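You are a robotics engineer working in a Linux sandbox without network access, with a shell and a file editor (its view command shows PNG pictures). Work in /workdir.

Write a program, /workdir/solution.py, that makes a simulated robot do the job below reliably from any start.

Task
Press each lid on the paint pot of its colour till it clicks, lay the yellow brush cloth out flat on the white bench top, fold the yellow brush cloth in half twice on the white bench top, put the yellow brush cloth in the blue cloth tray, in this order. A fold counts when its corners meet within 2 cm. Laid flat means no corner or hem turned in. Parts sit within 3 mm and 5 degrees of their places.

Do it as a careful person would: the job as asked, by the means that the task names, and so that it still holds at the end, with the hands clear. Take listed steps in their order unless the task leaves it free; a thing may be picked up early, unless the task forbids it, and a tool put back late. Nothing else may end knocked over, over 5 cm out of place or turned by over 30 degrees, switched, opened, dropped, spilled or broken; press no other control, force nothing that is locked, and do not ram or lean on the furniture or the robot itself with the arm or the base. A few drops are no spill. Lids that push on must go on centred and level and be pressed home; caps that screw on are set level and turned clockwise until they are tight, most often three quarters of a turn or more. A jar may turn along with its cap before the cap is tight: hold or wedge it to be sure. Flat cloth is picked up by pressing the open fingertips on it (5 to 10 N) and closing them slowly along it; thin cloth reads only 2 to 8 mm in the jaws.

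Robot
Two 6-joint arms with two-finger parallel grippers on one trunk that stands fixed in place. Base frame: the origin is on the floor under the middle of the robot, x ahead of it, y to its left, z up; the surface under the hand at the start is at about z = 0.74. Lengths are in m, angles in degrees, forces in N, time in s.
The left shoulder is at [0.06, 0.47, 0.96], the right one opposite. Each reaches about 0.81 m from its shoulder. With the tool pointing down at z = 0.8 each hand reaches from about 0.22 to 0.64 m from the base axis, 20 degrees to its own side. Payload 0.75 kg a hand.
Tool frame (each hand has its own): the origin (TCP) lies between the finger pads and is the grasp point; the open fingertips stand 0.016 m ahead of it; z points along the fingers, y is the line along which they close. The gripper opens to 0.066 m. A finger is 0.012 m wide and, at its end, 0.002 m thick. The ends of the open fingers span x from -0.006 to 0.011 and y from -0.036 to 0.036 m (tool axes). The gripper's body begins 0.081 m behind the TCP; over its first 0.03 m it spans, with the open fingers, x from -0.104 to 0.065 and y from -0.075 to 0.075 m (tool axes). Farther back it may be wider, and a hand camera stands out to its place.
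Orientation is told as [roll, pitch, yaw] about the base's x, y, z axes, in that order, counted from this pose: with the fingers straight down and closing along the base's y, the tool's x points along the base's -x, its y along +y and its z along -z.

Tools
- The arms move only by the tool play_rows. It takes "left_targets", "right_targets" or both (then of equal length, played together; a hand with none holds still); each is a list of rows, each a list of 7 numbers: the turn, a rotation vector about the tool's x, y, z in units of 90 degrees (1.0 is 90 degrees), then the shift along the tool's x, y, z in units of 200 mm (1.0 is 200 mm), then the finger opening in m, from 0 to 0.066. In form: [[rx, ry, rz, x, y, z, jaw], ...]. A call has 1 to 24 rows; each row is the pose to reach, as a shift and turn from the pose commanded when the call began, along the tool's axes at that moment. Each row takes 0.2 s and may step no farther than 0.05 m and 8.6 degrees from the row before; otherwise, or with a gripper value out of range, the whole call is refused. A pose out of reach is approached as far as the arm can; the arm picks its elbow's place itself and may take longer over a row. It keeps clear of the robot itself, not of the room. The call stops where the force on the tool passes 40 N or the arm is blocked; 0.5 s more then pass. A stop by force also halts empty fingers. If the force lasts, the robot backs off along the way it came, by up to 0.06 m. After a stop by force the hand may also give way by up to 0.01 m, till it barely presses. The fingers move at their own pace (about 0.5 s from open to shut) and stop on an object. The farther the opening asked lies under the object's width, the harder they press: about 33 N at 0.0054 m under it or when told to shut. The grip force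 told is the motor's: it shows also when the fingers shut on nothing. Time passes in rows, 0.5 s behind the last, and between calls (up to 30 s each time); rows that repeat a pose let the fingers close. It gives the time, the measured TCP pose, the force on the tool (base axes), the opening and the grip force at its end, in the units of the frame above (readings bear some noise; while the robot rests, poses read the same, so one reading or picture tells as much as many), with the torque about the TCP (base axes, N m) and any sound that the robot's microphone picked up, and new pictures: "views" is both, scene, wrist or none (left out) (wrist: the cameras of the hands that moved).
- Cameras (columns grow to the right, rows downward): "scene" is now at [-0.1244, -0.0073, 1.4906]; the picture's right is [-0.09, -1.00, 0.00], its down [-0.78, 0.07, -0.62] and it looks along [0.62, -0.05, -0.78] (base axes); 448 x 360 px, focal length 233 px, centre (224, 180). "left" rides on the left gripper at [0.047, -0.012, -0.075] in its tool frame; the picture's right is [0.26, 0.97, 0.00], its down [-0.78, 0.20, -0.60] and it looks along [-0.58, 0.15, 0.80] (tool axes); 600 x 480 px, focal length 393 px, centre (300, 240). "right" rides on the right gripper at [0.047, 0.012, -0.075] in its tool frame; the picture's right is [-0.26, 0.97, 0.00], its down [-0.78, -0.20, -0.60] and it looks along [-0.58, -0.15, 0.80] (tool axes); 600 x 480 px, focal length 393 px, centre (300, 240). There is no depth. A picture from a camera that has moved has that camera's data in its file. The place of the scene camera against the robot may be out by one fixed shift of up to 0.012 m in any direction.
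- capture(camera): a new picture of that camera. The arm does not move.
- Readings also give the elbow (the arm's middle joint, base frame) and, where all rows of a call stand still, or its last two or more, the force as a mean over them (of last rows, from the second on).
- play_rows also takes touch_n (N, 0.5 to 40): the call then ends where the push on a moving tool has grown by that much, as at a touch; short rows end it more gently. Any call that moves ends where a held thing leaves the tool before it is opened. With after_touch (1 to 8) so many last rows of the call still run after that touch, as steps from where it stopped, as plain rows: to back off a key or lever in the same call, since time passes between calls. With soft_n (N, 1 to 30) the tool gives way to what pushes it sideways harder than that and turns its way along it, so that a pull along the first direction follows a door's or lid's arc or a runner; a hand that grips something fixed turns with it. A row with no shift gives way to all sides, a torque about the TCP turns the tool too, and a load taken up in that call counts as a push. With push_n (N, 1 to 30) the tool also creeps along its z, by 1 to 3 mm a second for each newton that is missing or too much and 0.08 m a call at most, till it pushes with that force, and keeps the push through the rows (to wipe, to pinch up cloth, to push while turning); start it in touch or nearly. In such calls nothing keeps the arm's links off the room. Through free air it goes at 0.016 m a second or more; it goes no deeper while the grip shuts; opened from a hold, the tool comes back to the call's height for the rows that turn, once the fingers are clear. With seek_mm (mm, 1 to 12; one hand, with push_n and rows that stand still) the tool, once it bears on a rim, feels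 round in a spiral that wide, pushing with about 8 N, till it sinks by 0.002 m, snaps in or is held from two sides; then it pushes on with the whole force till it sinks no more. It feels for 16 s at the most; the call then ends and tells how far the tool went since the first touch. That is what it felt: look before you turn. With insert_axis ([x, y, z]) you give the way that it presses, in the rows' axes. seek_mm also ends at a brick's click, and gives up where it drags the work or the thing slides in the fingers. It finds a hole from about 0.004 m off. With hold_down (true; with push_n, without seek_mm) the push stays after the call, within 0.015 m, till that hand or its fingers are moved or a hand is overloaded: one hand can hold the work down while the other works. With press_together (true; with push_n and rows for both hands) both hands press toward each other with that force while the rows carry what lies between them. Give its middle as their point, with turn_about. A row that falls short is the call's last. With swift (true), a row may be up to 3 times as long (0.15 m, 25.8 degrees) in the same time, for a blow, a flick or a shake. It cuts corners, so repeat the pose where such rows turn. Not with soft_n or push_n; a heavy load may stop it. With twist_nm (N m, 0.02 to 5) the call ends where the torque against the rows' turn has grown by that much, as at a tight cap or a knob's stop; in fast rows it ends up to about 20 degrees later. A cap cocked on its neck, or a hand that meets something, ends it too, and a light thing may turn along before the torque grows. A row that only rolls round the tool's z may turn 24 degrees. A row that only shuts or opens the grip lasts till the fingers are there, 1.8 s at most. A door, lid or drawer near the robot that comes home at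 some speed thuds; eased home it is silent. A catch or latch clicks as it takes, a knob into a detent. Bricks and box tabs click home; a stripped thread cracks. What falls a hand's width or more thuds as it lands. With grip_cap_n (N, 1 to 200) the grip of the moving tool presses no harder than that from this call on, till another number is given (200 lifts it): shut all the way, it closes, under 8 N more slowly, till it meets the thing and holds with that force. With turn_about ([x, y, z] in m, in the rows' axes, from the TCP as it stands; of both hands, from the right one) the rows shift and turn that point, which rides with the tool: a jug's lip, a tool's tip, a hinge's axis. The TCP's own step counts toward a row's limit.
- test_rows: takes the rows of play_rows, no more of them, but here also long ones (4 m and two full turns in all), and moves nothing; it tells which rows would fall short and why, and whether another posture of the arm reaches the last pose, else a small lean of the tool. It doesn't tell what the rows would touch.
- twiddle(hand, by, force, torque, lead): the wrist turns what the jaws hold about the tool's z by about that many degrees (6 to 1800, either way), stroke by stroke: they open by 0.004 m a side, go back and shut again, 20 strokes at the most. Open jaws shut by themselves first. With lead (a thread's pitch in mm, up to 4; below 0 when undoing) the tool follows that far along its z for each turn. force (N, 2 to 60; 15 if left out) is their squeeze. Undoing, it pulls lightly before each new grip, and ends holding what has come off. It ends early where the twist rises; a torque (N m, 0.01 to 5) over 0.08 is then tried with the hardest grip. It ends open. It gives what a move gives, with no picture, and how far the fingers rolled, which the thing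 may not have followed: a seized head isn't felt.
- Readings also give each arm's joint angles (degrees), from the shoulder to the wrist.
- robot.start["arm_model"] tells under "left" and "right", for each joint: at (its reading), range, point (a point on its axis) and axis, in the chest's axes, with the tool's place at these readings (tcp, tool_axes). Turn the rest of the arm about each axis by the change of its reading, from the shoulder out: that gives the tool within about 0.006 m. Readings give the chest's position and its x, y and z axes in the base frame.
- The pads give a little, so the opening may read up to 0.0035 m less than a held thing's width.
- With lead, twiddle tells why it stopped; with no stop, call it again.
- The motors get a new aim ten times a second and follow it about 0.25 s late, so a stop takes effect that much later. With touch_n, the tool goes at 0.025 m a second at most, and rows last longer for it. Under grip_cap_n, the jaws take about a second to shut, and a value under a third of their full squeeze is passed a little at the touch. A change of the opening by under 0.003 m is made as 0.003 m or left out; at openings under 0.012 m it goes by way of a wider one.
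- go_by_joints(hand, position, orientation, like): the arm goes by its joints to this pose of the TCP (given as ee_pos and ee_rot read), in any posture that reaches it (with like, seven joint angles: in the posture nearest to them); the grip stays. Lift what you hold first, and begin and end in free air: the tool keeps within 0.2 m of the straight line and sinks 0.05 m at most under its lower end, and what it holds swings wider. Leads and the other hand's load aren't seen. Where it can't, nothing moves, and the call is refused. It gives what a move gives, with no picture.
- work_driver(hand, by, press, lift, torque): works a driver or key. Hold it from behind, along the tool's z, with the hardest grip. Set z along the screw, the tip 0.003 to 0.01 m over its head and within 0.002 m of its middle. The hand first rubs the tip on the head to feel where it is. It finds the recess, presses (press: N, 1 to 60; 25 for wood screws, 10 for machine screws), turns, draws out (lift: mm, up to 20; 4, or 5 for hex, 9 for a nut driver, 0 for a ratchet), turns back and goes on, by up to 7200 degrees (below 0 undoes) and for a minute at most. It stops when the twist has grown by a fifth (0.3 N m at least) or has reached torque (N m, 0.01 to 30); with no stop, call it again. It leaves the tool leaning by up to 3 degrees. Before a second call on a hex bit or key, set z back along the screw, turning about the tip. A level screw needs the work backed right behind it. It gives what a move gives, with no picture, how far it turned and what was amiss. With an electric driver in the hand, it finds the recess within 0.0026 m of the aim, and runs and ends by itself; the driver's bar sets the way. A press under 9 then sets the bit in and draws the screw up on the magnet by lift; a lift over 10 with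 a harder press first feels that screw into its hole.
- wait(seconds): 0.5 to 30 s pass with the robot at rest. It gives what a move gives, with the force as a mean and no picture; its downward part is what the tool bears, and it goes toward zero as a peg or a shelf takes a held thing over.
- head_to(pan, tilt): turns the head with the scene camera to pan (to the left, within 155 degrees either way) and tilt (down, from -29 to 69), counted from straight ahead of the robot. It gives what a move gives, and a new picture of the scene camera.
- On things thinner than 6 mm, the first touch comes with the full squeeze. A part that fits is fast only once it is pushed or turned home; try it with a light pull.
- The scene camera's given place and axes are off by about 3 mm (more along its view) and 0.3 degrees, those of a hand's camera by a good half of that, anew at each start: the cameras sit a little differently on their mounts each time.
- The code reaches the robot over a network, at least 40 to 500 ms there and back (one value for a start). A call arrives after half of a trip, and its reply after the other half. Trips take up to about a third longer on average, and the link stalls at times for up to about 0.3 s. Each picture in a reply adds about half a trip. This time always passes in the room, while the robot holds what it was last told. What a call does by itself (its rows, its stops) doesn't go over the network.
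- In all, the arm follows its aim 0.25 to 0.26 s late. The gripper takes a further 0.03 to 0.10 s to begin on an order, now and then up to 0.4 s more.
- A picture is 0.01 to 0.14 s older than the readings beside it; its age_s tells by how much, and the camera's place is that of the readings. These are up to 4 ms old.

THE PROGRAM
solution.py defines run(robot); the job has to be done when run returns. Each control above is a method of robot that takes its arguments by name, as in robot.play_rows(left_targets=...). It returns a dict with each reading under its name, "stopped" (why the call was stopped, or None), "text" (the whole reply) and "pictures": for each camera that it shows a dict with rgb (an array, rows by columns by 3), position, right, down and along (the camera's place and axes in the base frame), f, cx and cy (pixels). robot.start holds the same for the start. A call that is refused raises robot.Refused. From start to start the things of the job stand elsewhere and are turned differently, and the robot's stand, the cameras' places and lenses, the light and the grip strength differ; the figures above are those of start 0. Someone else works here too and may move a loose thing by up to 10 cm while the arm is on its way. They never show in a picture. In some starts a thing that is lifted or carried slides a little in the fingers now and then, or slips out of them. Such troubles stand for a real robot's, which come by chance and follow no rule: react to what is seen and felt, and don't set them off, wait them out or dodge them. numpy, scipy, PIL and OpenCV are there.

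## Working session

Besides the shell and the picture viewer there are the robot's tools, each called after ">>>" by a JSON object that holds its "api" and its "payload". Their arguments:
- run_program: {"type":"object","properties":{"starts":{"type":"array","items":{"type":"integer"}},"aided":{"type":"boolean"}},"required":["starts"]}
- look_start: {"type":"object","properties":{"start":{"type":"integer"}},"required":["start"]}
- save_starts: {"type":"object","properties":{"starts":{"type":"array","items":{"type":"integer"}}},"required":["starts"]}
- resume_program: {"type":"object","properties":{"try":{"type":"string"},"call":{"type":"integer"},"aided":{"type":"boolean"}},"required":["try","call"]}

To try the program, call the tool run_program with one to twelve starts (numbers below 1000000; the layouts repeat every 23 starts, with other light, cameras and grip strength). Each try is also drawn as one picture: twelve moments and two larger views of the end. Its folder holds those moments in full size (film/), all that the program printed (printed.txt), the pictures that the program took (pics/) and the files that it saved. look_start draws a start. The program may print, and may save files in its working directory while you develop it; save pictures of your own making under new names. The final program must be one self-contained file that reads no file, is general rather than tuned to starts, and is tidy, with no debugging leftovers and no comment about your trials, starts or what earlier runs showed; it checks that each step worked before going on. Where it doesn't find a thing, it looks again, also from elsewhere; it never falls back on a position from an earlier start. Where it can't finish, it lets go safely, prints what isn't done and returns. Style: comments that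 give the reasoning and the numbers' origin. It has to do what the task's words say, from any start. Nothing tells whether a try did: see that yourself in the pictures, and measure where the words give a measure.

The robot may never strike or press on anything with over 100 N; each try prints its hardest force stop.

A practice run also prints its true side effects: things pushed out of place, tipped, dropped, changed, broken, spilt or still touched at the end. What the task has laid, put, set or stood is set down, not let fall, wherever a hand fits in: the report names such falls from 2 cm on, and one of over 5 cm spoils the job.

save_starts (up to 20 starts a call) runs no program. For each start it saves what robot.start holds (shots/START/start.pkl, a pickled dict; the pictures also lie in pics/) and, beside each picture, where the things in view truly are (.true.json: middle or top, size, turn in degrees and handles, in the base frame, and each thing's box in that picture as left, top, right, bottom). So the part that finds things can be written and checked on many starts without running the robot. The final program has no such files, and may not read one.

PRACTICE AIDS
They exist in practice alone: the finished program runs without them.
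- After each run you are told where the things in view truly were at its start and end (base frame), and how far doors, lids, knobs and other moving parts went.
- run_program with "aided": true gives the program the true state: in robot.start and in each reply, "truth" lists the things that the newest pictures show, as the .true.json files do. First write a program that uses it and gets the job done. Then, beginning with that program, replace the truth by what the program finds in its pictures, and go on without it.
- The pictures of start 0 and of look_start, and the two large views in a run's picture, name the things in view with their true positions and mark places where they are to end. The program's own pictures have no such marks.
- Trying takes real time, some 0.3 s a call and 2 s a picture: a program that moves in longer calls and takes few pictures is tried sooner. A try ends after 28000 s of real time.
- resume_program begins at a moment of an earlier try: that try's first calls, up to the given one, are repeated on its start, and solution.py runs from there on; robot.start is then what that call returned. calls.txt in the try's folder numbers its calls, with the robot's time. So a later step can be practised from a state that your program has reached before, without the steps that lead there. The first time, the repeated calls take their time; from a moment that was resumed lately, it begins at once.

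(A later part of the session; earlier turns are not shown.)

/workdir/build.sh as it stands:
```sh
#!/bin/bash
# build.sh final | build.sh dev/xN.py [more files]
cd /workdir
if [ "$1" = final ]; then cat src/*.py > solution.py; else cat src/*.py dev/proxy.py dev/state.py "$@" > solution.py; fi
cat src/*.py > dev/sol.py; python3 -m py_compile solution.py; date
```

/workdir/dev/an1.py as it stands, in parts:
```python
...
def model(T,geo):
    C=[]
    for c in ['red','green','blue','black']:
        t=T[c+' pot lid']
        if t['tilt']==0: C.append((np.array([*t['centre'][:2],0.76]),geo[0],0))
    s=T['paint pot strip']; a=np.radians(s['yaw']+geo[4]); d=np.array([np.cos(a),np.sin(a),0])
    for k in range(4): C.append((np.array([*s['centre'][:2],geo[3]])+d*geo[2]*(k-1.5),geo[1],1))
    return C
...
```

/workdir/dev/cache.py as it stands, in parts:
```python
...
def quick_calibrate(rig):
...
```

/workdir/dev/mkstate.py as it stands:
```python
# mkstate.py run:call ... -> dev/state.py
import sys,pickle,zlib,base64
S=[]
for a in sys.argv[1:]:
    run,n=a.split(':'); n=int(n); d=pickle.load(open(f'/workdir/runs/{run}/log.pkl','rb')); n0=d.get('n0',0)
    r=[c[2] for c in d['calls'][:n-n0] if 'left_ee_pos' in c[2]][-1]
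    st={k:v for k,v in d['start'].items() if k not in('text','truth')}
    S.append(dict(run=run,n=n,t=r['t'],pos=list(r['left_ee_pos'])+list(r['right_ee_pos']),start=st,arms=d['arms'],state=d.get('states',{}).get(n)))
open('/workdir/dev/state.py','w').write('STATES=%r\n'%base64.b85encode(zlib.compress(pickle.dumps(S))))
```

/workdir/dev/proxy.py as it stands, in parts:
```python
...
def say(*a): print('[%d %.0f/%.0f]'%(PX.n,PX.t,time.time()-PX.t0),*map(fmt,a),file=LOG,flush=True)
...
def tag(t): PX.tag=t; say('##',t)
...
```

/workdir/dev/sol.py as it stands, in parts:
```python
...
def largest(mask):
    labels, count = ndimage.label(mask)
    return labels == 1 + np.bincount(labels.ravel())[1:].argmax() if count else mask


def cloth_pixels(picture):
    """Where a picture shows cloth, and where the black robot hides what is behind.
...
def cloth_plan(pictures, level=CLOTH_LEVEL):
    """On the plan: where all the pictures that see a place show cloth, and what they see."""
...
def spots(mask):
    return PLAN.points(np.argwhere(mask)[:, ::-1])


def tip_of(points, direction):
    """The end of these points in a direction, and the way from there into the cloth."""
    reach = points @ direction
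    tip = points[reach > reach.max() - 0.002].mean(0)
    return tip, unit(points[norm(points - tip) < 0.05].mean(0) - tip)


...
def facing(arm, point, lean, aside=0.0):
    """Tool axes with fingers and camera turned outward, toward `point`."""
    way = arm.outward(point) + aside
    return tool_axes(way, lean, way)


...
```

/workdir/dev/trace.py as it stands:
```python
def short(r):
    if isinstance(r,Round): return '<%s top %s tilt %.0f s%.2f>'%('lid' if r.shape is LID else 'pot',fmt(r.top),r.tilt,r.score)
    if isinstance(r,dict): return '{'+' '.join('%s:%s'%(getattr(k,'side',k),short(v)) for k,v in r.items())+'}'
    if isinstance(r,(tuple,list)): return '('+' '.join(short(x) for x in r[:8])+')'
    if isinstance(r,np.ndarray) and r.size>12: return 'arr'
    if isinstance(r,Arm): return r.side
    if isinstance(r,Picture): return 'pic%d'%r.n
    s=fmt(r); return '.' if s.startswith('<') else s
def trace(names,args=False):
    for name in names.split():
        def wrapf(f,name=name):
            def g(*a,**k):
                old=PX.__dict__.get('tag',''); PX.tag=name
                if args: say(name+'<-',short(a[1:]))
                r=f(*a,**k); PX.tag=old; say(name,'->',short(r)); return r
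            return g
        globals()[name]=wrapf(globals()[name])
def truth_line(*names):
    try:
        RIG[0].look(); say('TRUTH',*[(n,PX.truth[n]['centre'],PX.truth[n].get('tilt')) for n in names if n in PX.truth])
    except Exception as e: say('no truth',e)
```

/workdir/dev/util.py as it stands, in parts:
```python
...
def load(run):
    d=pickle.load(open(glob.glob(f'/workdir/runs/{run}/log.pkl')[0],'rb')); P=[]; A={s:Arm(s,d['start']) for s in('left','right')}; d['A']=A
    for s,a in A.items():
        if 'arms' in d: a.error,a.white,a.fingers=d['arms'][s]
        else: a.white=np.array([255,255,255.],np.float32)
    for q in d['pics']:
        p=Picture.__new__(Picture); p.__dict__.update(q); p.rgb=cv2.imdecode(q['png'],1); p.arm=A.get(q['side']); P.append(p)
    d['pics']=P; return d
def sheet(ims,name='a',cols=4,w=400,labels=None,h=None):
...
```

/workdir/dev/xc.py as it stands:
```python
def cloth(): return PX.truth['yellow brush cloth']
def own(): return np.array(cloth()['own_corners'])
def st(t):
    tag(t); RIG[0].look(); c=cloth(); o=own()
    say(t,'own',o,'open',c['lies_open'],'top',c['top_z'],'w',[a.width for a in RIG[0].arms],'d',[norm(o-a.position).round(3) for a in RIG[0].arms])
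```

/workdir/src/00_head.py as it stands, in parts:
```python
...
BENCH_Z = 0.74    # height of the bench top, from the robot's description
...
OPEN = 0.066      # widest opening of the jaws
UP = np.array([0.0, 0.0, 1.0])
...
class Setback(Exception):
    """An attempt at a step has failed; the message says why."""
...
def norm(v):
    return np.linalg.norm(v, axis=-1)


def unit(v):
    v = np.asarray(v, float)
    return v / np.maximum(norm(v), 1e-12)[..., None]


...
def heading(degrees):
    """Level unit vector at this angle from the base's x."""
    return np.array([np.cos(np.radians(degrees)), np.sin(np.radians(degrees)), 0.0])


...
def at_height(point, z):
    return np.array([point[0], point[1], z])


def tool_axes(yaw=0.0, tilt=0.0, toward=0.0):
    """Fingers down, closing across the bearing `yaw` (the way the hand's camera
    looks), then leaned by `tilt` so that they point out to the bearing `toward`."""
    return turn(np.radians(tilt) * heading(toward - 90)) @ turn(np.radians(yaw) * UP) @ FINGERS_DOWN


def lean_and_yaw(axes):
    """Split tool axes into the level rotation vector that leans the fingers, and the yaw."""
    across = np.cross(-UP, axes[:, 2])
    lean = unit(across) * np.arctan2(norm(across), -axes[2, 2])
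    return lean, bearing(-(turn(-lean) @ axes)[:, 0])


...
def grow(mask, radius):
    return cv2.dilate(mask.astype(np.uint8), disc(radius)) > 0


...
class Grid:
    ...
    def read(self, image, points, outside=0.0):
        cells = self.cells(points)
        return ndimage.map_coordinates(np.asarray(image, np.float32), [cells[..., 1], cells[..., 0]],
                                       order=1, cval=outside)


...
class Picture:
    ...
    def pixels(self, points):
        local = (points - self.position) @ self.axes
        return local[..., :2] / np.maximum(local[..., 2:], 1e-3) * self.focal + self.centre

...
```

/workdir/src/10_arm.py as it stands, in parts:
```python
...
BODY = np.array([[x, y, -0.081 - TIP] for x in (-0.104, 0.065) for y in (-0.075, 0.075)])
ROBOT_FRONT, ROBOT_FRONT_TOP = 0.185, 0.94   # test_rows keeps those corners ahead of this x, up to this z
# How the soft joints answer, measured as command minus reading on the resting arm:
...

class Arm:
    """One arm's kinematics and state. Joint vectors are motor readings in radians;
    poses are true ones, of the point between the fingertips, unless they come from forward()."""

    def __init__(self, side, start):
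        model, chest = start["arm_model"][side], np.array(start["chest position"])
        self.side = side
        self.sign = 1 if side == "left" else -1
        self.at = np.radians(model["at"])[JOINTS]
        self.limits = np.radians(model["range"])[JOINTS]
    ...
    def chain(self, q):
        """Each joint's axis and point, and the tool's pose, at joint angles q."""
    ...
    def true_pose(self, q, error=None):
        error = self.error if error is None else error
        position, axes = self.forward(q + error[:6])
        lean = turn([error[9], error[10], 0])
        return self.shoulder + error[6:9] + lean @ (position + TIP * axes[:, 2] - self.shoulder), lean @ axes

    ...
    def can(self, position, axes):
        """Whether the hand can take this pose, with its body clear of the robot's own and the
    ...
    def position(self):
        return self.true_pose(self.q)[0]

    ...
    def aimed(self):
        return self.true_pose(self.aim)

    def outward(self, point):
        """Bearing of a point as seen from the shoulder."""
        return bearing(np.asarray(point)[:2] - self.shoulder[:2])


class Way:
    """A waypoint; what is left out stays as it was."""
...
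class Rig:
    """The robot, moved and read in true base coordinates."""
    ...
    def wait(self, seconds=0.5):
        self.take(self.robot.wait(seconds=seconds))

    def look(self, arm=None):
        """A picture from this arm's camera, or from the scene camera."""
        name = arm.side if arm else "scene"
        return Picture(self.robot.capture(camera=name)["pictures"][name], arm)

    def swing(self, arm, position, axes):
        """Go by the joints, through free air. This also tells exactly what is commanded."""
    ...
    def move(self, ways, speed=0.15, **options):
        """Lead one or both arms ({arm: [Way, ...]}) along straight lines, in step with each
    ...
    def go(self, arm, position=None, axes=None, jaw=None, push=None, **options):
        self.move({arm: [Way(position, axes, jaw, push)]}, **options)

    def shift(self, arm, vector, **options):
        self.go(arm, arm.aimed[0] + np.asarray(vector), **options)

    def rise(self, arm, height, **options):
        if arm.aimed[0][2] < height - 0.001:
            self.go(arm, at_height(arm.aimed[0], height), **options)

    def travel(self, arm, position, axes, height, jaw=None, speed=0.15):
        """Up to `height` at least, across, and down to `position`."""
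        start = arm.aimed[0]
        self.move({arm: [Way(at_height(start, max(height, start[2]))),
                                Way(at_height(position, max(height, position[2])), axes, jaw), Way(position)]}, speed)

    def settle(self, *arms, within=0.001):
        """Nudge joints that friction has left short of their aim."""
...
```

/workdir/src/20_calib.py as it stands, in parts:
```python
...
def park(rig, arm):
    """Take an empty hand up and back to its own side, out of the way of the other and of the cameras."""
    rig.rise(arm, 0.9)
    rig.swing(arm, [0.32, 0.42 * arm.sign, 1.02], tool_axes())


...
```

>>> {"api": "resume_program", "payload": {"try": "016_start0", "call": 58, "aided": true}}

```text
start 0: the program ran to its end; ended at 169 s after 33 calls; force stops 0; side effects: none; picture: runs/017_start0/film.png
truly, at the start (base frame, m): paint pot strip middle [0.441, 0.382, 0.765], turned -73.0 degrees; blue pot lid middle [0.354, 0.2, 0.754], turned 95.0 degrees; green pot lid middle [0.365, 0.109, 0.754], turned -119.0 degrees; red pot lid middle [0.316, 0.373, 0.751], turned 53.0 degrees; black pot lid middle [0.347, 0.267, 0.754], turned 95.0 degrees; yellow brush cloth middle [0.495, -0.048, 0.763], its own corners [[0.417, -0.129, 0.741], [0.49, -0.067, 0.741], [0.587, 0.026, 0.747], [0.415, -0.086, 0.757]], 22% lying open; white bench top top [0.6, -0.23, 0.74], turned -90.0 degrees; cloth tray top [0.457, -0.447, 0.744], turned -116.0 degrees; paint pot board middle [0.395, 0.238, 0.744], turned -85.0 degrees
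truly, at the end (base frame, m): paint pot strip middle [0.441, 0.382, 0.765], turned -73.0 degrees; blue pot lid middle [0.354, 0.2, 0.754], turned 95.0 degrees; green pot lid middle [0.365, 0.106, 0.756], turned -123.0 degrees; red pot lid middle [0.316, 0.373, 0.751], turned 53.0 degrees; black pot lid middle [0.347, 0.267, 0.754], turned 95.0 degrees; yellow brush cloth middle [0.419, 0.05, 0.75], its own corners [[0.284, 0.015, 0.741], [0.371, 0.095, 0.768], [0.656, 0.068, 0.754], [0.326, -0.055, 0.765]], 34% lying open; white bench top top [0.6, -0.23, 0.74], turned -90.0 degrees; cloth tray top [0.457, -0.447, 0.744], turned -116.0 degrees; blue cloth tray middle [0.457, -0.447, 0.752], turned -116.0 degrees; paint pot board middle [0.395, 0.238, 0.744], turned -85.0 degrees
```

```bash
cd /workdir && dev/lg 017_start0 ' own |tip_of|>>|F ' 330; cd dev; python3 -c "
from util import *
P=load('017_start0')['pics']
sheet([p.rgb if p.arm else p.rgb[20:240,90:365] for p in P],'a',5,330,[p.tag for p in P])"
```

```text
[60 110/3] res own [[0.405 -0.274 1.094] [0.449 -0.092 0.975] [0.405 0.169 1.069] [0.446 -0.134 0.84 ]] open 0.19 top 1.098 w [0.0016, 0.0011] d [[0.413 0.242 0.04 0.344], [0.051 0.183 0.426 0.244]]
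[62 112/7] str own [[0.41 -0.291 1.094] [0.42 0.019 0.857] [0.405 0.171 1.075] [0.423 -0.141 0.846]] open 0.2 top 1.096 w [0.0016, 0.0011] d [[0.434 0.229 0.041 0.348], [0.047 0.355 0.452 0.246]]
[62 112/7] F [-4. 3.7 -2.9] [-1.1 -0.6 -1.5] 0.4205
[65 116/17] shaken own [[0.413 -0.282 1.099] [0.433 0.025 0.847] [0.409 0.168 1.071] [0.426 -0.147 0.845]] open 0.19 top 1.099 w [0.0016, 0.0011] d [[0.423 0.23 0.041 0.349], [0.048 0.368 0.449 0.246]]
[67 121/25] flaps own [[0.513 -0.277 0.878] [0.392 0.025 0.741] [0.506 0.165 0.854] [0.371 -0.132 0.741]] open 0.34 top 0.878 w [0.0016, 0.0011] d [[0.416 0.19 0.04 0.318], [0.047 0.338 0.441 0.225]]
[67 121/25] tip_of -> ([0.3947 0.0203 0.74 ] [0.9737 -0.228 0. ])
[71 128/37] tip_of -> ([0.4008 0.0292 0.74 ] [0.9727 -0.2323 0. ])
[72 128/38] seen own [[0.501 -0.291 0.76 ] [0.392 0.031 0.741] [0.507 0.164 0.854] [0.373 -0.127 0.741]] open 0.38 top 0.863 w [0.0016, 0.0659] d [[0.432 0.187 0.039 0.313], [0.299 0.158 0.249 0.159]]
[80 144/64] pinched own [[0.499 -0.283 0.76 ] [0.394 0.037 0.741] [0.509 0.176 0.835] [0.374 -0.121 0.741]] open 0.39 top 0.842 w [0.0016, 0] d [[0.435 0.182 0.039 0.314], [0.336 0.065 0.155 0.186]]
[83 151/77] two own [[0.292 0.007 0.741] [0.277 0.048 0.922] [0.301 0.073 1.18 ] [0.354 -0.029 0.841]] open 0.09 top 1.199 w [0.0016, 0] d [[0.43 0.251 0.042 0.336], [0.473 0.347 0.263 0.367]]
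[85 157/89] laid own [[0.284 0.014 0.741] [0.371 0.095 0.768] [0.539 0.069 0.815] [0.326 -0.055 0.765]] open 0.31 top 0.833 w [0.0016, 0] d [[0.291 0.205 0.039 0.263], [0.351 0.343 0.254 0.276]]
[91 168/98] free own [[0.284 0.015 0.741] [0.371 0.095 0.768] [0.656 0.068 0.754] [0.326 -0.055 0.765]] open 0.34 top 0.793 w [0.03, 0.03] d [[0.492 0.413 0.553 0.538], [0.517 0.574 0.647 0.444]]
```

View /workdir/dev/a.png

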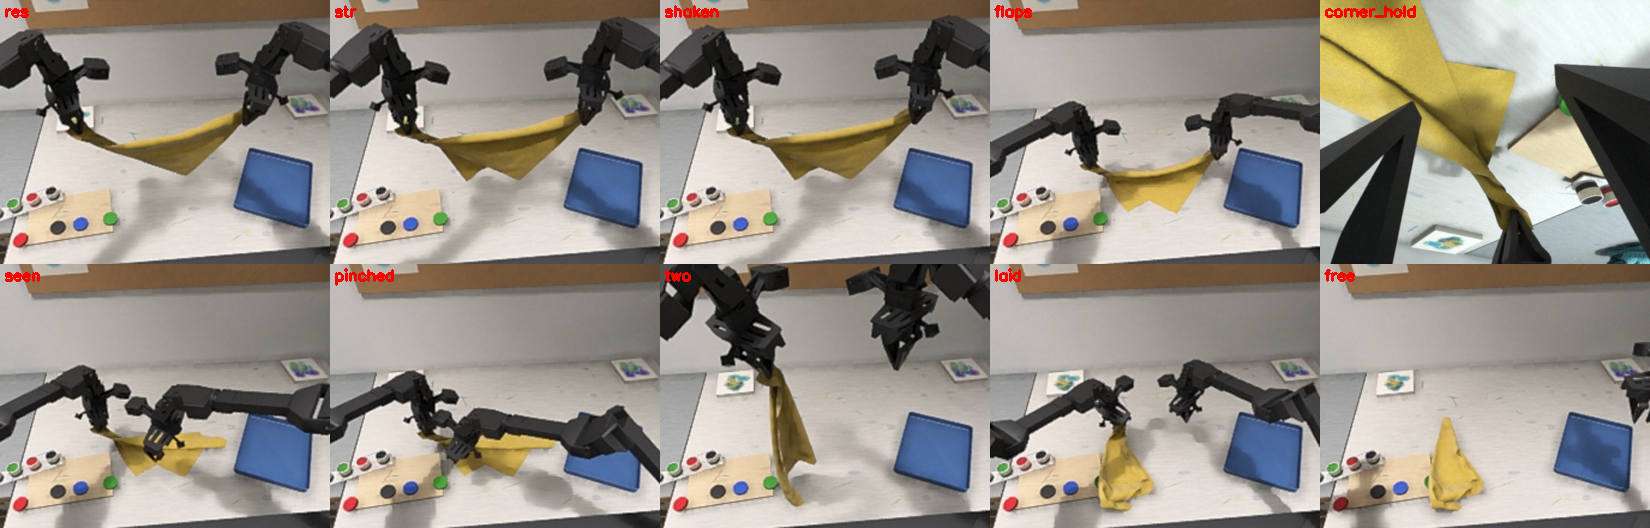

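```bash
cd /workdir; dev/lg 017_start0 'corner_hold' 300; cd dev; cat > calls.py <<'E'
import sys
from util import *
d=load(sys.argv[1]); n0=d.get('n0',0); A=d['A']
for k,(n,kw,o) in enumerate(d['calls']):
    i=k+1+n0
    if int(sys.argv[2])<=i<=int(sys.argv[3]) and 'left_ee_pos' in o:
        s=''
        for side in sys.argv[4].split(',') if len(sys.argv)>4 else ('left','right'):
            a=A[side]; a.read(o); aim=a.true_pose(d['states'][i][side][0])[0] if i in d['states'] else a.position
            l,y=lean_and_yaw(a.axes)
            s+=' %s p%s e%s l%.0f y%.0f w%.1f F%s'%(side[0],a.position.round(3),((a.position-aim)*1000).round(),np.degrees(norm(l)),y,a.width*1000,a.force.round())
        print(i,n[:4],len(kw.get('left_targets') or kw.get('right_targets') or []),'t%.0f'%o['t'],' '.join(s.split()),o['stopped'] or '')
E
python3 calls.py 017_start0 69 80
```

```text
[71 128/37] corner_hold -> (([0.434 0.0315 0.7438] [[-0.5448 -0.8258 0.146 ] [-0.7976 0.564 0.2137] [-0.2588 -0. -0.9659]]) [0.4008 0.0292 0.74 ])
69 play 5 t125 l p[0.519 0.135 0.83 ] e[-1. 0. 0.] l0 y-70 w1.6 F[ 0. -1. 0.] r p[ 0.518 -0.274 0.919] e[-2. 1. -1.] l0 y70 w65.9 F[-1. 0. -1.] 
70 play 13 t128 l p[0.519 0.135 0.83 ] e[-1. 0. 0.] l0 y-70 w1.6 F[-1. -1. 0.] r p[ 0.376 -0.046 0.878] e[-4. 2. -1.] l10 y56 w65.9 F[-1. -2. -0.] 
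73 play 10 t132 l p[0.523 0.146 0.819] e[ 3. 11. -11.] l2 y-70 w1.6 F[ 1. 1. -10.] r p[0.44 0.045 0.794] e[ 6. 14. 30.] l19 y56 w28.4 F[-1. -1. 12.] 
74 play 4 t134 l p[0.523 0.147 0.818] e[ 3. 12. -12.] l2 y-70 w1.6 F[ 1. 0. -12.] r p[0.44 0.045 0.794] e[ 6. 14. 30.] l19 y56 w28.4 F[-5. -5. 12.] 
75 play 4 t135 l p[0.523 0.147 0.818] e[ 3. 12. -12.] l2 y-69 w1.6 F[ 2. 3. -10.] r p[0.44 0.045 0.793] e[ 6. 14. 29.] l19 y56 w28.4 F[-1. -1. 12.] 
76 play 4 t137 l p[0.522 0.146 0.817] e[ 2. 11. -13.] l2 y-70 w1.6 F[ 0. 2. -12.] r p[0.44 0.045 0.793] e[ 6. 14. 29.] l19 y56 w28.4 F[-1. -0. 12.] 
77 play 8 t139 l p[0.523 0.15 0.811] e[ 3. 15. -19.] l2 y-69 w1.6 F[ 2. 1. -20.] r p[0.443 0.05 0.785] e[ 9. 18. 41.] l20 y56 w28.4 F[-2. -1. 22.] 
78 play 7 t142 l p[0.522 0.15 0.811] e[ 2. 15. -19.] l2 y-69 w1.6 F[ 1. 1. -18.] r p[0.443 0.05 0.784] e[ 9. 18. 40.] l20 y56 w0.0 F[-0. 2. 20.] 
79 play 7 t144 l p[0.521 0.148 0.81 ] e[ 1. 13. -20.] l2 y-69 w1.6 F[ 2. 0. -14.] r p[0.44 0.047 0.785] e[ 6. 15. 30.] l19 y56 w0.0 F[-2. -1. 13.] 
```

```bash
cd /workdir
cat > dev/x12.py <<'E'
def main(robot):
    rig=Rig(robot); quick_calibrate(rig); l,r=rig.arms
    p=np.array([.46,.06,.92]); way=r.outward(p)
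    cam=p+.09*UP-.26*heading(way); rig.swing(r,cam,facing(r,p,65))
    for yaw,jaw in ((way-90,OPEN),(way-180,OPEN),(way-180,0),(way-135,0),(way,.028)):
        rig.swing(l,p,tool_axes(yaw)); rig.go(l,jaw=jaw); rig.wait(); tag('hand'); rig.look(r); NOTES.append((l.position,l.axes,l.chain(l.q)[1]))
E
./build.sh dev/cache.py dev/trace.py dev/xc.py dev/x12.py
```

```text
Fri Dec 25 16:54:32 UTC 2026
```

>>> {"api": "run_program", "payload": {"starts": [0]}}

```text
start 0: the program ran to its end; ended at 33 s after 23 calls; force stops 0; side effects: none; picture: runs/018_start0/film.png
truly, at the start (base frame, m): paint pot strip middle [0.441, 0.382, 0.765], turned -73.0 degrees; blue pot lid middle [0.354, 0.2, 0.754], turned 95.0 degrees; green pot lid middle [0.365, 0.109, 0.754], turned -119.0 degrees; red pot lid middle [0.316, 0.373, 0.751], turned 53.0 degrees; black pot lid middle [0.347, 0.267, 0.754], turned 95.0 degrees; yellow brush cloth middle [0.495, -0.048, 0.763], its own corners [[0.417, -0.129, 0.741], [0.49, -0.067, 0.741], [0.587, 0.026, 0.747], [0.415, -0.086, 0.757]], 22% lying open; white bench top top [0.6, -0.23, 0.74], turned -90.0 degrees; cloth tray top [0.457, -0.447, 0.744], turned -116.0 degrees; paint pot board middle [0.395, 0.238, 0.744], turned -85.0 degrees
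truly, at the end (base frame, m): paint pot strip middle [0.441, 0.382, 0.765], turned -73.0 degrees; blue pot lid middle [0.354, 0.2, 0.754], turned 95.0 degrees; green pot lid middle [0.365, 0.109, 0.754], turned -119.0 degrees; red pot lid middle [0.316, 0.373, 0.751], turned 53.0 degrees; black pot lid middle [0.347, 0.267, 0.754], turned 95.0 degrees; yellow brush cloth middle [0.495, -0.048, 0.763], its own corners [[0.417, -0.129, 0.741], [0.49, -0.067, 0.741], [0.587, 0.026, 0.747], [0.415, -0.086, 0.757]], 22% lying open; white bench top top [0.6, -0.23, 0.74], turned -90.0 degrees; paint pot board middle [0.395, 0.238, 0.744], turned -85.0 degrees; blue cloth tray middle [0.457, -0.447, 0.752], turned -116.0 degrees
```

```bash
cd /workdir/dev; cat > an14.py <<'E'
from util import *
d=load('018_start0'); ims=[]
for p,(pos,R,J) in zip(d['pics'],d['notes']):
    n=p.position-pos; i=0 if abs(n@R[:,1])>abs(n@R[:,0]) else 1
    u=np.arange(-.13,.13,.0006); v=np.arange(-.28,.02,.0006)
    pts=pos+u[None,:,None]*R[:,i]+v[:,None,None]*R[:,2]
    im=cv2.remap(p.rgb,p.pixels(pts).astype(np.float32),None,cv2.INTER_LINEAR); im=(255*(im/255.)**.55).astype(np.uint8)
    for k in range(-12,13,2): c=int((k/100+.13)/.0006); im[::4,c]=(255,0,0) if k%10==0 else (0,120,255)
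    for k in range(-28,2,2): c=int((k/100+.28)/.0006); im[min(c,len(v)-1),::4]=(255,0,0) if k%10==0 else (0,120,255)
    ims.append(im); print(i,(J-pos)[3:]@R)
sheet(ims,'a',5,380)
E
python3 an14.py
```

```text
0 [[ 0.0995  0.0078 -0.2075]
 [ 0.0013 -0.0094 -0.2151]
 [ 0.0018 -0.0055 -0.1104]]
1 [[ 0.0076 -0.0997 -0.207 ]
 [-0.0095 -0.0015 -0.2151]
 [-0.0056 -0.002  -0.1104]]
1 [[ 0.0073 -0.0997 -0.2069]
 [-0.0095 -0.0015 -0.2151]
 [-0.0056 -0.0019 -0.1104]]
0 [[ 0.0751 -0.066  -0.2076]
 [-0.0058 -0.0076 -0.2151]
 [-0.0027 -0.0053 -0.1104]]
1 [[-0.0072  0.0997 -0.2075]
 [ 0.0092  0.0013 -0.2151]
 [ 0.0054  0.0018 -0.1104]]
```

View /workdir/dev/a.png

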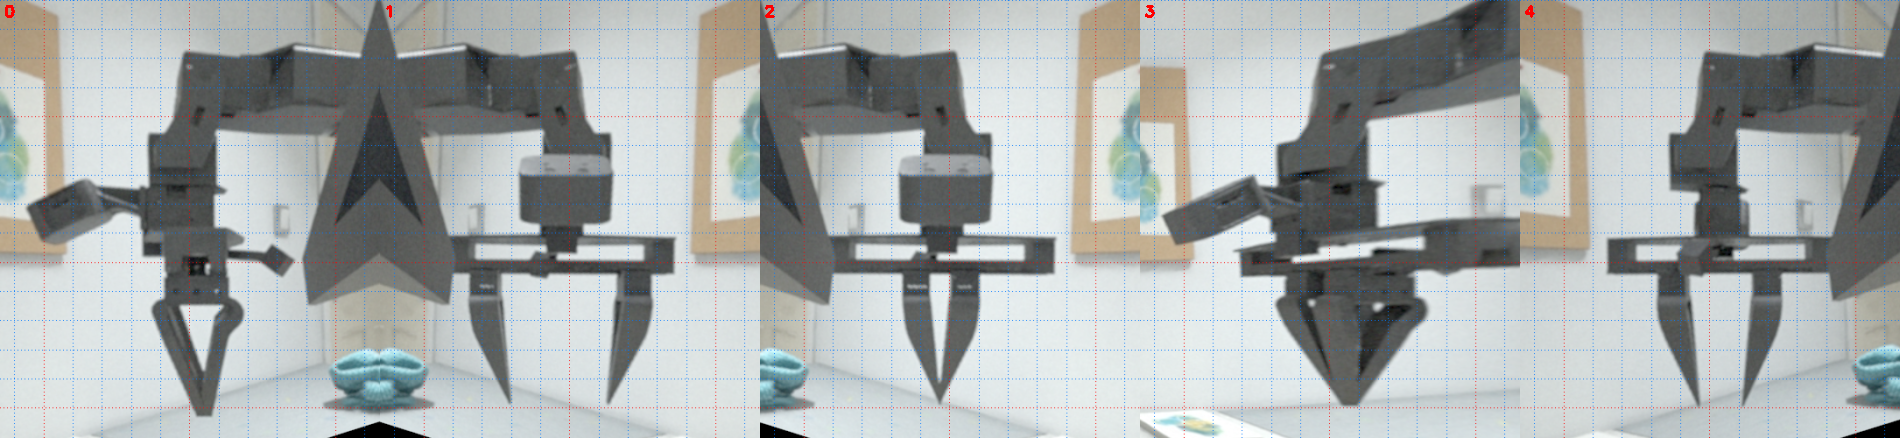

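```bash
cd /workdir && python3 - <<'E'
p='/workdir/src/10_arm.py'; s=open(p).read()
s=s.replace('''ROBOT_FRONT, ROBOT_FRONT_TOP''','''# The hand as balls (x, y, z from the fingertips in tool axes, radius), taken from pictures of it:
# fingers, their rail, the camera, the box opposite, and the wrist.
BALLS = np.array([[0, 0, -0.035, 0.028], [0.003, 0, -0.07, 0.04], [0, -0.055, -0.105, 0.028], [0, 0.055, -0.105, 0.028],
                  [0.052, 0, -0.1, 0.018], [-0.085, 0, -0.135, 0.033], [-0.01, 0, -0.13, 0.04], [0, 0, -0.18, 0.035],
                  [0, 0, -0.225, 0.04]])
ROBOT_FRONT, ROBOT_FRONT_TOP''',1)
s=s.replace('''class Arm:
''','''def balls(position, axes):
    return position + BALLS[:, :3] @ axes.T


def gap(first, second):
    """The room between two hands at these poses."""
    return (norm(balls(*first)[:, None] - balls(*second)) - BALLS[:, 3] - BALLS[:, 3:]).min()


class Arm:
''',1)
open(p,'w').write(s)
E
cat > src/60_unfold.py <<'E'


# ---------------------------------------------------------------- taking hold of the cloth

LONG, SHORT = 0.40, 0.30   # the cloth's sides
TAIL_LEVEL = 0.89          # a level hand at this height clears the pots
HANG = np.array([0.45, -0.03, 1.35])   # both hands reach under this, and the cloth hangs free
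OVER_ALL = 0.83
HANDS_APART = 0.025


def facing(arm, point, lean=0.0, aside=0.0):
    """Tool axes with fingers and camera turned outward, toward `point`."""
    way = arm.outward(point) + aside
    return tool_axes(way, lean, way)


def on_bench(point, axes, level=BENCH_Z):
    """Fingertip position at which the lowest edge of the leaning fingertips touches `point`."""
    edge = np.interp(-axes[2, 0], [-0.1, 0.1], [-0.006, 0.011])
    return at_height(point, level + 0.001) - edge * axes[:, 0]


def grips(arm, point, yaws):
    """The poses for pinching at `point`, the most upright first. The hand leans only about
    its closing line, so that both fingertips touch."""
    for lean, yaw in itertools.product((0, 5, 10, -10, 15, -15, 20, -20, 25, 30, 35, 40, 45), yaws):
        axes = tool_axes(yaw, lean, yaw)
        if arm.can(on_bench(point, axes), axes):
            yield on_bench(point, axes), axes


def viewpoint(position, axes):
    """From this pose the place of a grip shows above the fingertips."""
    return position - 0.15 * axes[:, 2] + 0.05 * axes[:, 0], axes


def free_grip(rig, arm, point):
    """A pose for pinching at `point` that can be come at without touching the other hand."""
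    other = rig.other(arm).aimed
    for position, axes in grips(arm, point, arm.outward(point) + np.array([0, 20, -20, 40, -40, 60, -60, 90, -90])):
        way = [(position + up * UP, axes) for up in (0, 0.05, 0.1)] + [viewpoint(position, axes)]
        if min(gap(pose, other) for pose in way) > HANDS_APART + 0.01:
            return position, axes
    raise Setback("the cloth is out of reach")


def holding(arm):
    """Shut on nothing the jaws read 0; one layer reads 1.1 mm or more."""
    return arm.jaw == 0 and arm.width > 0.0005


def still_held(*arms):
    if not all(map(holding, arms)):
        raise Setback("the cloth isn't in the fingers")


def pinch(rig, holds, opening, force=7.0):
    """Press the open fingertips on the cloth and shut them slowly; holds is {arm: (position, axes)}."""
    for arm, (position, axes) in holds.items():
        rig.travel(arm, position + 0.02 * UP, axes, OVER_ALL, opening)
    rig.settle(*holds)
    for _ in range(3):
        rig.move({arm: [Way(position), Way(push=-force * UP)] for arm, (position, _) in holds.items()}, speed=0.04)
        try:
            rig.move({arm: [Way(jaw=0.0)] for arm in holds}, speed=0.04)
            break
        except Setback:   # cloth that gives way between the jaws is at times reported as lost
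            for arm in holds:
                arm.jaw = arm.width
    rig.move({arm: [Way(push=0 * UP), Way(position + 0.012 * UP)] for arm, (position, _) in holds.items()}, speed=0.05)


def lowest_ray(picture):
    """The ray to the lowest point of the hanging cloth, or None if that is hidden."""
    cloth, hidden = cloth_pixels(picture)
    pixels = np.argwhere(largest(cloth))[:, ::-1]
    if len(pixels) < 300:
        return None
    rays = unit(picture.rays(pixels))
    lowest = rays[:, 2] < rays[:, 2].min() + 0.004
    u, v = pixels[lowest].mean(0).round().astype(int)
    if grow(np.pad(hidden, 1, constant_values=True), 5)[v + 1, u + 1]:
        return None
    return unit(rays[lowest].mean(0))


def sight_tail(rig, arm, tail, aside):
    """The line from this hand's camera to the cloth's lowest point, which is expected at `tail`."""
    aside *= -arm.sign
    rig.swing(arm, tail - 0.19 * heading(arm.outward(tail) + aside), facing(arm, tail, 70, aside))
    rig.wait()
    picture = rig.look(arm)
    ray = lowest_ray(picture)
    return [] if ray is None else [(picture.position, ray)]


def meeting_point(lines, top):
    """Where the lines of sight meet; if they don't tell, straight under `top`."""
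    if not lines:
        raise Setback("the hanging cloth isn't seen")
    across = [np.eye(3) - np.outer(ray, ray) for _, ray in lines] + [0.002 * np.diag([1, 1, 0])]
    through = [origin for origin, _ in lines] + [top]
    return np.linalg.solve(sum(across), sum(a @ p for a, p in zip(across, through)))


def hang(rig, arm, height):
    position = at_height(HANG, height)
    rig.go(arm, position, facing(arm, position), speed=0.2)


def take_tail(rig, holder):
    """With the other hand, grip the lowest point of the cloth that hangs from `holder`.
    Returns how far that is from the holder's fingertips."""
    arm = rig.other(holder)
    tail = meeting_point(sight_tail(rig, arm, at_height(HANG, TAIL_LEVEL + 0.08), 0), holder.position)
    hang(rig, holder, min(HANG[2], holder.position[2] + TAIL_LEVEL - tail[2]))
    tail[2] = TAIL_LEVEL
    tail = meeting_point(sight_tail(rig, arm, tail, 30) + sight_tail(rig, arm, tail, 0), holder.position)
    way = heading(arm.outward(tail))
    grip = tail + 0.018 * UP + 0.015 * way
    rig.move({arm: [Way(grip - 0.12 * way, facing(arm, tail, 85), OPEN), Way(grip)]}, speed=0.1)
    rig.go(arm, jaw=0.0)
    return norm(tail - holder.position)


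def hold_diagonal(rig, holder):
    """From a hold anywhere on the cloth to two opposite corners: the lowest point of a hanging
    cloth is a corner, and the lowest under a corner is the opposite one. Returns their distance."""
    at_corner = False
    rig.rise(holder, 1.0)
    hang(rig, holder, HANG[2])
    for _ in range(7):
        still_held(holder)
        arm, length = rig.other(holder), take_tail(rig, holder)
        if not holding(arm):
            rig.go(arm, arm.aimed[0] - 0.12 * heading(arm.outward(HANG)), jaw=OPEN)
            continue
        beside = arm.aimed[0] + [0, holder.sign * min(0.27, 0.7 * length), 0.06]
        rig.go(holder, beside, facing(holder, beside), speed=0.2)
        if at_corner and length > LONG:
            # The wrist has to bend the other way now, which it can only by its joints.
            upright = arm.aimed[0] + [0, 0, 0.12]
            rig.swing(arm, upright, facing(arm, upright, 20))
            return length
        rig.go(holder, jaw=OPEN)
        park(rig, holder)
        holder, at_corner = arm, True
        rig.swing(holder, HANG, facing(holder, HANG, 60))
    raise Setback("no two opposite corners were found")


def corner_hold(rig, arm, tip, inward, inset=0.028):
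    """Look at the corner near `tip` from close by; returns the pose for pinching it."""
    rig.travel(arm, *viewpoint(*free_grip(rig, arm, tip + inset * inward)), OVER_ALL, OPEN)
    points = spots(cloth_plan([rig.look(arm)])[0])
    points = points[norm(points - tip) < 0.07]
    if len(points) < 100:
        raise Setback("a corner isn't where it was")
    tip, inward = tip_of(points, -inward)
    return free_grip(rig, arm, tip + inset * inward)


def abreast(rig, yaw, *stations, **options):
    """Lead the hands side by side through stations of (middle, distance apart along y),
    each turned by `yaw` toward the other."""
    rig.move({arm: [Way(np.array(middle) + [0, arm.sign * apart / 2, 0], tool_axes(-arm.sign * yaw))
                    for middle, apart in stations] for arm in rig.arms}, **options)


def hold_short_side(rig, length, lane):
    """From the diagonal to the two ends of a short side. The other two corners hang from the
    stretched diagonal as flaps; each shares a short side with the hand that is nearer to it."""
    slack, taut = (([0.4, lane, 1.06], length - give) for give in (0.12, 0.0))
    abreast(rig, 70, taut)
    abreast(rig, 70, slack, taut, slack, taut, speed=0.45, swift=True)   # shakes the flaps out
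    abreast(rig, 70, ([0.25, lane, 1.01], length), ([0.47, lane, 0.84], length - 0.01))
    still_held(*rig.arms)
    tip, inward = tip_of(spots(largest(cloth_plan([rig.look()])[0])), heading(170))
    arm = max(rig.arms, key=lambda arm: norm(arm.position - tip))
    keeper = rig.other(arm)
    rig.move({arm: [Way(jaw=OPEN), Way(arm.aimed[0] + 0.08 * UP)], keeper: [Way(), Way(axes=tool_axes(-keeper.sign * 20))]})
    for _ in range(3):
        pinch(rig, {arm: corner_hold(rig, arm, tip, inward)}, 0.028)
        if holding(arm):
            break
    still_held(*rig.arms)
E
cat > dev/x11.py <<'E'
trace('take_tail tip_of free_grip hold_diagonal hold_short_side')
def main(robot):
    rig=Rig(robot); quick_calibrate(rig); st('start')
    arm=rig.right; p=np.array(cloth()['centre']); p[1]-=.02
    pinch(rig,{arm:free_grip(rig,arm,p)},.035); say('w',arm.width)
    L=hold_diagonal(rig,arm); st('diag'); y=-.07
    hold_short_side(rig,L,y); st('pinched')
    abreast(rig,35,([.38,y,.97],.22),([.33,y,1.19],.24)); rig.wait(1); st('two')
    abreast(rig,35,([.25,y,1.16],.24),([.56,y,.84],.24),([.58,y,.78],.24)); st('laid')
    rig.move({a:[Way(jaw=.03)] for a in rig.arms},speed=.05); 
    for a in rig.arms: rig.shift(a,[-.02,0.05*a.sign,.12]); park(rig,a)
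    st('free')
E
./build.sh dev/cache.py dev/trace.py dev/xc.py dev/x11.py
```

```text
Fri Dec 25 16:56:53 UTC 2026
```

>>> {"api": "run_program", "payload": {"starts": [0,2,15,22,14,16], "aided": true}}

```text
start 0: the program ran to its end; ended at 68 s after 29 calls; force stops 0; side effects: brush cloth is still touched; picture: runs/019_start0/film.png
truly, at the start (base frame, m): paint pot strip middle [0.441, 0.382, 0.765], turned -73.0 degrees; blue pot lid middle [0.354, 0.2, 0.754], turned 95.0 degrees; green pot lid middle [0.365, 0.109, 0.754], turned -119.0 degrees; red pot lid middle [0.316, 0.373, 0.751], turned 53.0 degrees; black pot lid middle [0.347, 0.267, 0.754], turned 95.0 degrees; yellow brush cloth middle [0.495, -0.048, 0.763], its own corners [[0.417, -0.129, 0.741], [0.49, -0.067, 0.741], [0.587, 0.026, 0.747], [0.415, -0.086, 0.757]], 22% lying open; white bench top top [0.6, -0.23, 0.74], turned -90.0 degrees; cloth tray top [0.457, -0.447, 0.744], turned -116.0 degrees; paint pot board middle [0.395, 0.238, 0.744], turned -85.0 degrees
truly, at the end (base frame, m): paint pot strip middle [0.441, 0.382, 0.765], turned -73.0 degrees; blue pot lid middle [0.354, 0.2, 0.754], turned 95.0 degrees; green pot lid middle [0.365, 0.109, 0.754], turned -119.0 degrees; red pot lid middle [0.316, 0.373, 0.751], turned 53.0 degrees; black pot lid middle [0.347, 0.267, 0.754], turned 95.0 degrees; yellow brush cloth middle [0.446, -0.04, 1.117], its own corners [[0.372, -0.092, 0.962], [0.45, -0.029, 1.322], [0.437, -0.087, 1.14], [0.447, 0.014, 0.879]], 14% lying open; white bench top top [0.6, -0.23, 0.74], turned -90.0 degrees; blue cloth tray middle [0.457, -0.447, 0.752], turned -116.0 degrees
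<run_path>.Setback: the hanging cloth isn't seen

start 2: the program ran to its end; ended at 167 s after 75 calls; force stops 0; side effects: brush cloth is still touched; picture: runs/019_start2/film.png
truly, at the start (base frame, m): paint pot strip middle [0.428, 0.344, 0.766], turned -94.0 degrees; blue pot lid middle [0.278, 0.209, 0.754], turned 9.0 degrees; green pot lid middle [0.33, 0.284, 0.754], turned 89.0 degrees; red pot lid middle [0.317, 0.375, 0.753], turned -51.0 degrees; black pot lid middle [0.385, 0.122, 0.754], turned 164.0 degrees; yellow brush cloth middle [0.47, -0.113, 0.763], its own corners [[0.386, -0.194, 0.742], [0.472, -0.141, 0.741], [0.557, -0.053, 0.741], [0.376, -0.109, 0.75]], 23% lying open; white bench top top [0.6, -0.23, 0.74], turned -90.0 degrees; cloth tray top [0.418, -0.507, 0.744], turned -78.0 degrees; paint pot board middle [0.361, 0.234, 0.744], turned -96.0 degrees
truly, at the end (base frame, m): paint pot strip middle [0.428, 0.344, 0.766], turned -94.0 degrees; blue pot lid middle [0.278, 0.209, 0.754], turned 9.0 degrees; green pot lid middle [0.33, 0.284, 0.754], turned 89.0 degrees; red pot lid middle [0.317, 0.375, 0.753], turned -51.0 degrees; black pot lid middle [0.385, 0.122, 0.754], turned 164.0 degrees; yellow brush cloth middle [0.453, -0.037, 0.755], its own corners [[0.51, -0.282, 0.741], [0.317, 0.034, 0.741], [0.444, 0.159, 0.841], [0.323, -0.127, 0.741]], 54% lying open; white bench top top [0.6, -0.23, 0.74], turned -90.0 degrees; paint pot board middle [0.361, 0.234, 0.744], turned -96.0 degrees
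<run_path>.Setback: a pose is out of reach

start 15: the program ran to its end; ended at 124 s after 59 calls; force stops 0; side effects: brush cloth is still touched; picture: runs/019_start15/film.png
truly, at the start (base frame, m): paint pot strip middle [0.457, 0.332, 0.764], turned 96.0 degrees; blue pot lid middle [0.271, 0.199, 0.753], turned -78.0 degrees; green pot lid middle [0.344, 0.152, 0.754], turned 94.0 degrees; red pot lid middle [0.329, 0.351, 0.754], turned 130.0 degrees; black pot lid middle [0.316, 0.268, 0.754], turned 91.0 degrees; yellow brush cloth middle [0.457, -0.088, 0.762], its own corners [[0.377, -0.17, 0.745], [0.474, -0.104, 0.741], [0.532, -0.009, 0.741], [0.395, -0.103, 0.761]], 24% lying open; white bench top top [0.6, -0.23, 0.74], turned -90.0 degrees; cloth tray top [0.428, -0.404, 0.744], turned -100.0 degrees; paint pot board middle [0.362, 0.235, 0.744], turned -89.0 degrees
truly, at the end (base frame, m): paint pot strip middle [0.457, 0.332, 0.764], turned 96.0 degrees; blue pot lid middle [0.271, 0.199, 0.753], turned -78.0 degrees; green pot lid middle [0.344, 0.152, 0.754], turned 94.0 degrees; yellow brush cloth middle [0.444, -0.087, 0.764], its own corners [[0.445, -0.28, 0.849], [0.462, -0.104, 0.741], [0.46, 0.162, 0.741], [0.33, -0.176, 0.741]], 35% lying open; white bench top top [0.6, -0.23, 0.74], turned -90.0 degrees; cloth tray top [0.428, -0.404, 0.744], turned -100.0 degrees; blue cloth tray middle [0.428, -0.404, 0.752], turned -100.0 degrees; paint pot board middle [0.362, 0.235, 0.744], turned -89.0 degrees
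ow 7 (left hand): the held thing left the tool; the commanded pose is now the measured one

start 22: the program ran to its end; ended at 117 s after 54 calls; force stops 0; side effects: brush cloth is still touched; picture: runs/019_start22/film.png
truly, at the start (base frame, m): paint pot strip middle [0.456, 0.234, 0.764], turned -81.0 degrees; blue pot lid middle [0.317, 0.209, 0.754], turned 94.0 degrees; green pot lid middle [0.361, 0.108, 0.752], turned -127.0 degrees; red pot lid middle [0.307, 0.344, 0.754], turned 94.0 degrees; black pot lid middle [0.278, 0.14, 0.753], turned -110.0 degrees; yellow brush cloth middle [0.457, -0.088, 0.762], its own corners [[0.377, -0.17, 0.745], [0.474, -0.104, 0.741], [0.532, -0.009, 0.741], [0.395, -0.103, 0.761]], 24% lying open; white bench top top [0.6, -0.23, 0.74], turned -90.0 degrees; cloth tray top [0.421, -0.439, 0.744], turned -93.0 degrees; paint pot board middle [0.359, 0.246, 0.744], turned -86.0 degrees
truly, at the end (base frame, m): paint pot strip middle [0.456, 0.234, 0.764], turned -81.0 degrees; blue pot lid middle [0.317, 0.209, 0.754], turned 94.0 degrees; green pot lid middle [0.361, 0.108, 0.752], turned -127.0 degrees; red pot lid middle [0.307, 0.344, 0.754], turned 94.0 degrees; black pot lid middle [0.278, 0.14, 0.753], turned -110.0 degrees; yellow brush cloth middle [0.456, -0.054, 0.762], its own corners [[0.468, -0.276, 0.741], [0.344, 0.018, 0.741], [0.458, 0.149, 0.857], [0.345, -0.115, 0.745]], 41% lying open; cloth tray top [0.421, -0.439, 0.744], turned -93.0 degrees; paint pot board middle [0.359, 0.246, 0.744], turned -86.0 degrees
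<run_path>.Setback: a pose is out of reach

start 14: the program ran to its end; ended at 145 s after 64 calls; force stops 0; side effects: brush cloth is still touched; picture: runs/019_start14/film.png
truly, at the start (base frame, m): paint pot strip middle [0.447, 0.351, 0.766], turned 83.0 degrees; blue pot lid middle [0.34, 0.212, 0.754], turned 90.0 degrees; green pot lid middle [0.341, 0.144, 0.754], turned 90.0 degrees; red pot lid middle [0.447, 0.161, 0.754], turned 44.0 degrees; black pot lid middle [0.34, 0.28, 0.754], turned 90.0 degrees; yellow brush cloth middle [0.505, -0.092, 0.765], its own corners [[0.442, -0.18, 0.744], [0.517, -0.102, 0.741], [0.56, -0.021, 0.741], [0.42, -0.057, 0.741]], 20% lying open; white bench top top [0.6, -0.23, 0.74], turned -90.0 degrees; cloth tray top [0.419, -0.444, 0.744], turned -104.0 degrees; paint pot board middle [0.385, 0.246, 0.744], turned -90.0 degrees
truly, at the end (base frame, m): paint pot strip middle [0.447, 0.351, 0.766], turned 83.0 degrees; blue pot lid middle [0.346, 0.214, 0.754], turned 96.0 degrees; green pot lid middle [0.341, 0.144, 0.754], turned 90.0 degrees; red pot lid middle [0.483, 0.157, 0.751], turned 63.0 degrees; black pot lid middle [0.34, 0.28, 0.754], turned 90.0 degrees; yellow brush cloth middle [0.461, -0.055, 0.764], its own corners [[0.475, -0.078, 0.741], [0.452, 0.157, 0.838], [0.39, 0.017, 0.741], [0.48, -0.273, 0.776]], 37% lying open; white bench top top [0.6, -0.23, 0.74], turned -90.0 degrees; cloth tray top [0.419, -0.444, 0.744], turned -104.0 degrees; paint pot board middle [0.385, 0.246, 0.744], turned -90.0 degrees; blue cloth tray middle [0.419, -0.444, 0.752], turned -104.0 degrees
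<run_path>.Setback: the cloth is out of reach

start 16: the program ran to its end; ended at 145 s after 74 calls; force stops 0; side effects: brush cloth is still touched; picture: runs/019_start16/film.png
truly, at the start (base frame, m): paint pot strip middle [0.462, 0.214, 0.764], turned -90.0 degrees; blue pot lid middle [0.333, 0.217, 0.754], turned 61.0 degrees; green pot lid middle [0.388, 0.369, 0.754], turned -153.0 degrees; red pot lid middle [0.294, 0.376, 0.752], turned 138.0 degrees; black pot lid middle [0.325, 0.297, 0.754], turned 12.0 degrees; yellow brush cloth middle [0.457, -0.088, 0.762], its own corners [[0.377, -0.17, 0.745], [0.474, -0.104, 0.741], [0.532, -0.009, 0.741], [0.395, -0.103, 0.761]], 24% lying open; white bench top top [0.6, -0.23, 0.74], turned -90.0 degrees; cloth tray top [0.439, -0.505, 0.744], turned -104.0 degrees; paint pot board middle [0.364, 0.241, 0.744], turned -86.0 degrees
truly, at the end (base frame, m): paint pot strip middle [0.462, 0.214, 0.764], turned -90.0 degrees; blue pot lid middle [0.333, 0.217, 0.754], turned 61.0 degrees; green pot lid middle [0.388, 0.369, 0.754], turned -153.0 degrees; red pot lid middle [0.294, 0.376, 0.752], turned 138.0 degrees; black pot lid middle [0.325, 0.297, 0.754], turned 12.0 degrees; yellow brush cloth middle [0.456, -0.05, 1.127], its own corners [[0.445, 0.016, 0.986], [0.451, -0.027, 1.33], [0.447, -0.011, 1.105], [0.41, -0.104, 0.949]], 13% lying open; white bench top top [0.6, -0.23, 0.74], turned -90.0 degrees; cloth tray top [0.439, -0.505, 0.744], turned -104.0 degrees; blue cloth tray middle [0.439, -0.505, 0.752], turned -104.0 degrees
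<run_path>.Setback: the hanging cloth isn't seen
```

```bash
cd /workdir; for s in 0 2 15 22 14 16; do echo == $s; dev/lg 019_start$s 'take_tail ->|tip_of ->|>>|hold_diag|line.*in (hold|take|corner|pinch)' 120 | sed 's/File "solution.py",//' | tr '\n' ';' | cut -c1-620; echo; done; cd dev; python3 -c "
from util import *
P=load('019_start0')['pics'][-3:]+load('019_start16')['pics'][-4:]+[p for s in (2,15,22,14) for p in [q for q in load('019_start%d'%s)['pics'] if q.side=='scene'][-1:]]+load('019_start2')['pics'][-1:]
sheet([p.rgb[::-1,::-1] if p.arm else p.rgb[20:240,90:365] for p in P],'a',6,290,[p.tag for p in P])"
```

```text
== 0
[22 53/115] take_tail -> 0.2135; L=hold_diagonal(rig,arm); st('diag'); y=-.07;  line 1263, in hold_diagonal;  line 1244, in take_tail;

== 2
[24 52/113] take_tail -> 0.2563;[40 84/185] take_tail -> 0.4484;[42 91/201] hold_diagonal -> 0.4484;[47 102/225] tip_of -> ([0.3217 0.0153 0.74 ] [0.9677 -0.252 0. ]);[50 109/237] tip_of -> ([0.3233 0.0367 0.74 ] [0.963 -0.2693 0. ]);[59 130/292] tip_of -> ([0.317 0.038 0.74 ] [0.9912 -0.1322 0. ]);[67 147/346] tip_of -> ([0.3175 0.0335 0.74 ] [0.9968 -0.08 0. ]);

== 15
[9 18/27] >> stopped in row 5 (right hand): the held thing left the tool; the commanded pose is now the measured one;[26 51/89] take_tail -> 0.2398;[42 82/146] take_tail -> 0.4217;[44 89/167] hold_diagonal -> 0.4217;[49 98/195] tip_of -> ([0.3323 -0.1543 0.74 ] [0.985 0.1727 0. ]);[52 105/210] tip_of -> ([0.3308 -0.1732 0.74 ] [0.9556 0.2947 0. ]);[59 124/244] >> stopped in row 7 (left hand): the held thing left the tool; the commanded pose is now the measured one;  line 1312, in hold_short_side;  line 1199, in pinch;

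== 22
[22 50/88] take_tail -> 0.2685;[38 82/152] take_tail -> 0.4367;[40 89/169] hold_diagonal -> 0.4367;[45 98/194] tip_of -> ([0.3407 0.0073 0.74 ] [0.9987 -0.051 0. ]);[48 105/208] tip_of -> ([0.333 0.012 0.74 ] [0.9897 -0.1429 0. ]);

== 14
[24 54/126] take_tail -> 0.2503;[40 88/211] take_tail -> 0.3943;[56 124/315] take_tail -> 0.4534;[58 130/331] hold_diagonal -> 0.4534;[63 141/355] tip_of -> ([0.3948 0.0652 0.74 ] [0.9379 -0.3469 0. ]);  line 1312, in hold_short_side;  line 1283, in corner_hold;

== 16
[9 19/26] >> stopped in row 4 (right hand): the held thing left the tool; the commanded pose is now the measured one;[11 23/35] >> stopped in row 2 (right hand): the held thing left the tool; the commanded pose is now the measured one;[28 60/140] take_tail -> 0.211;[41 84/205] take_tail -> 0.2138;[54 107/266] take_tail -> 0.2162;[67 131/324] take_tail -> 0.2197; L=hold_diagonal(rig,arm); st('diag'); y=-.07;  line 1263, in hold_diagonal;  line 1244, in take_tail;
```

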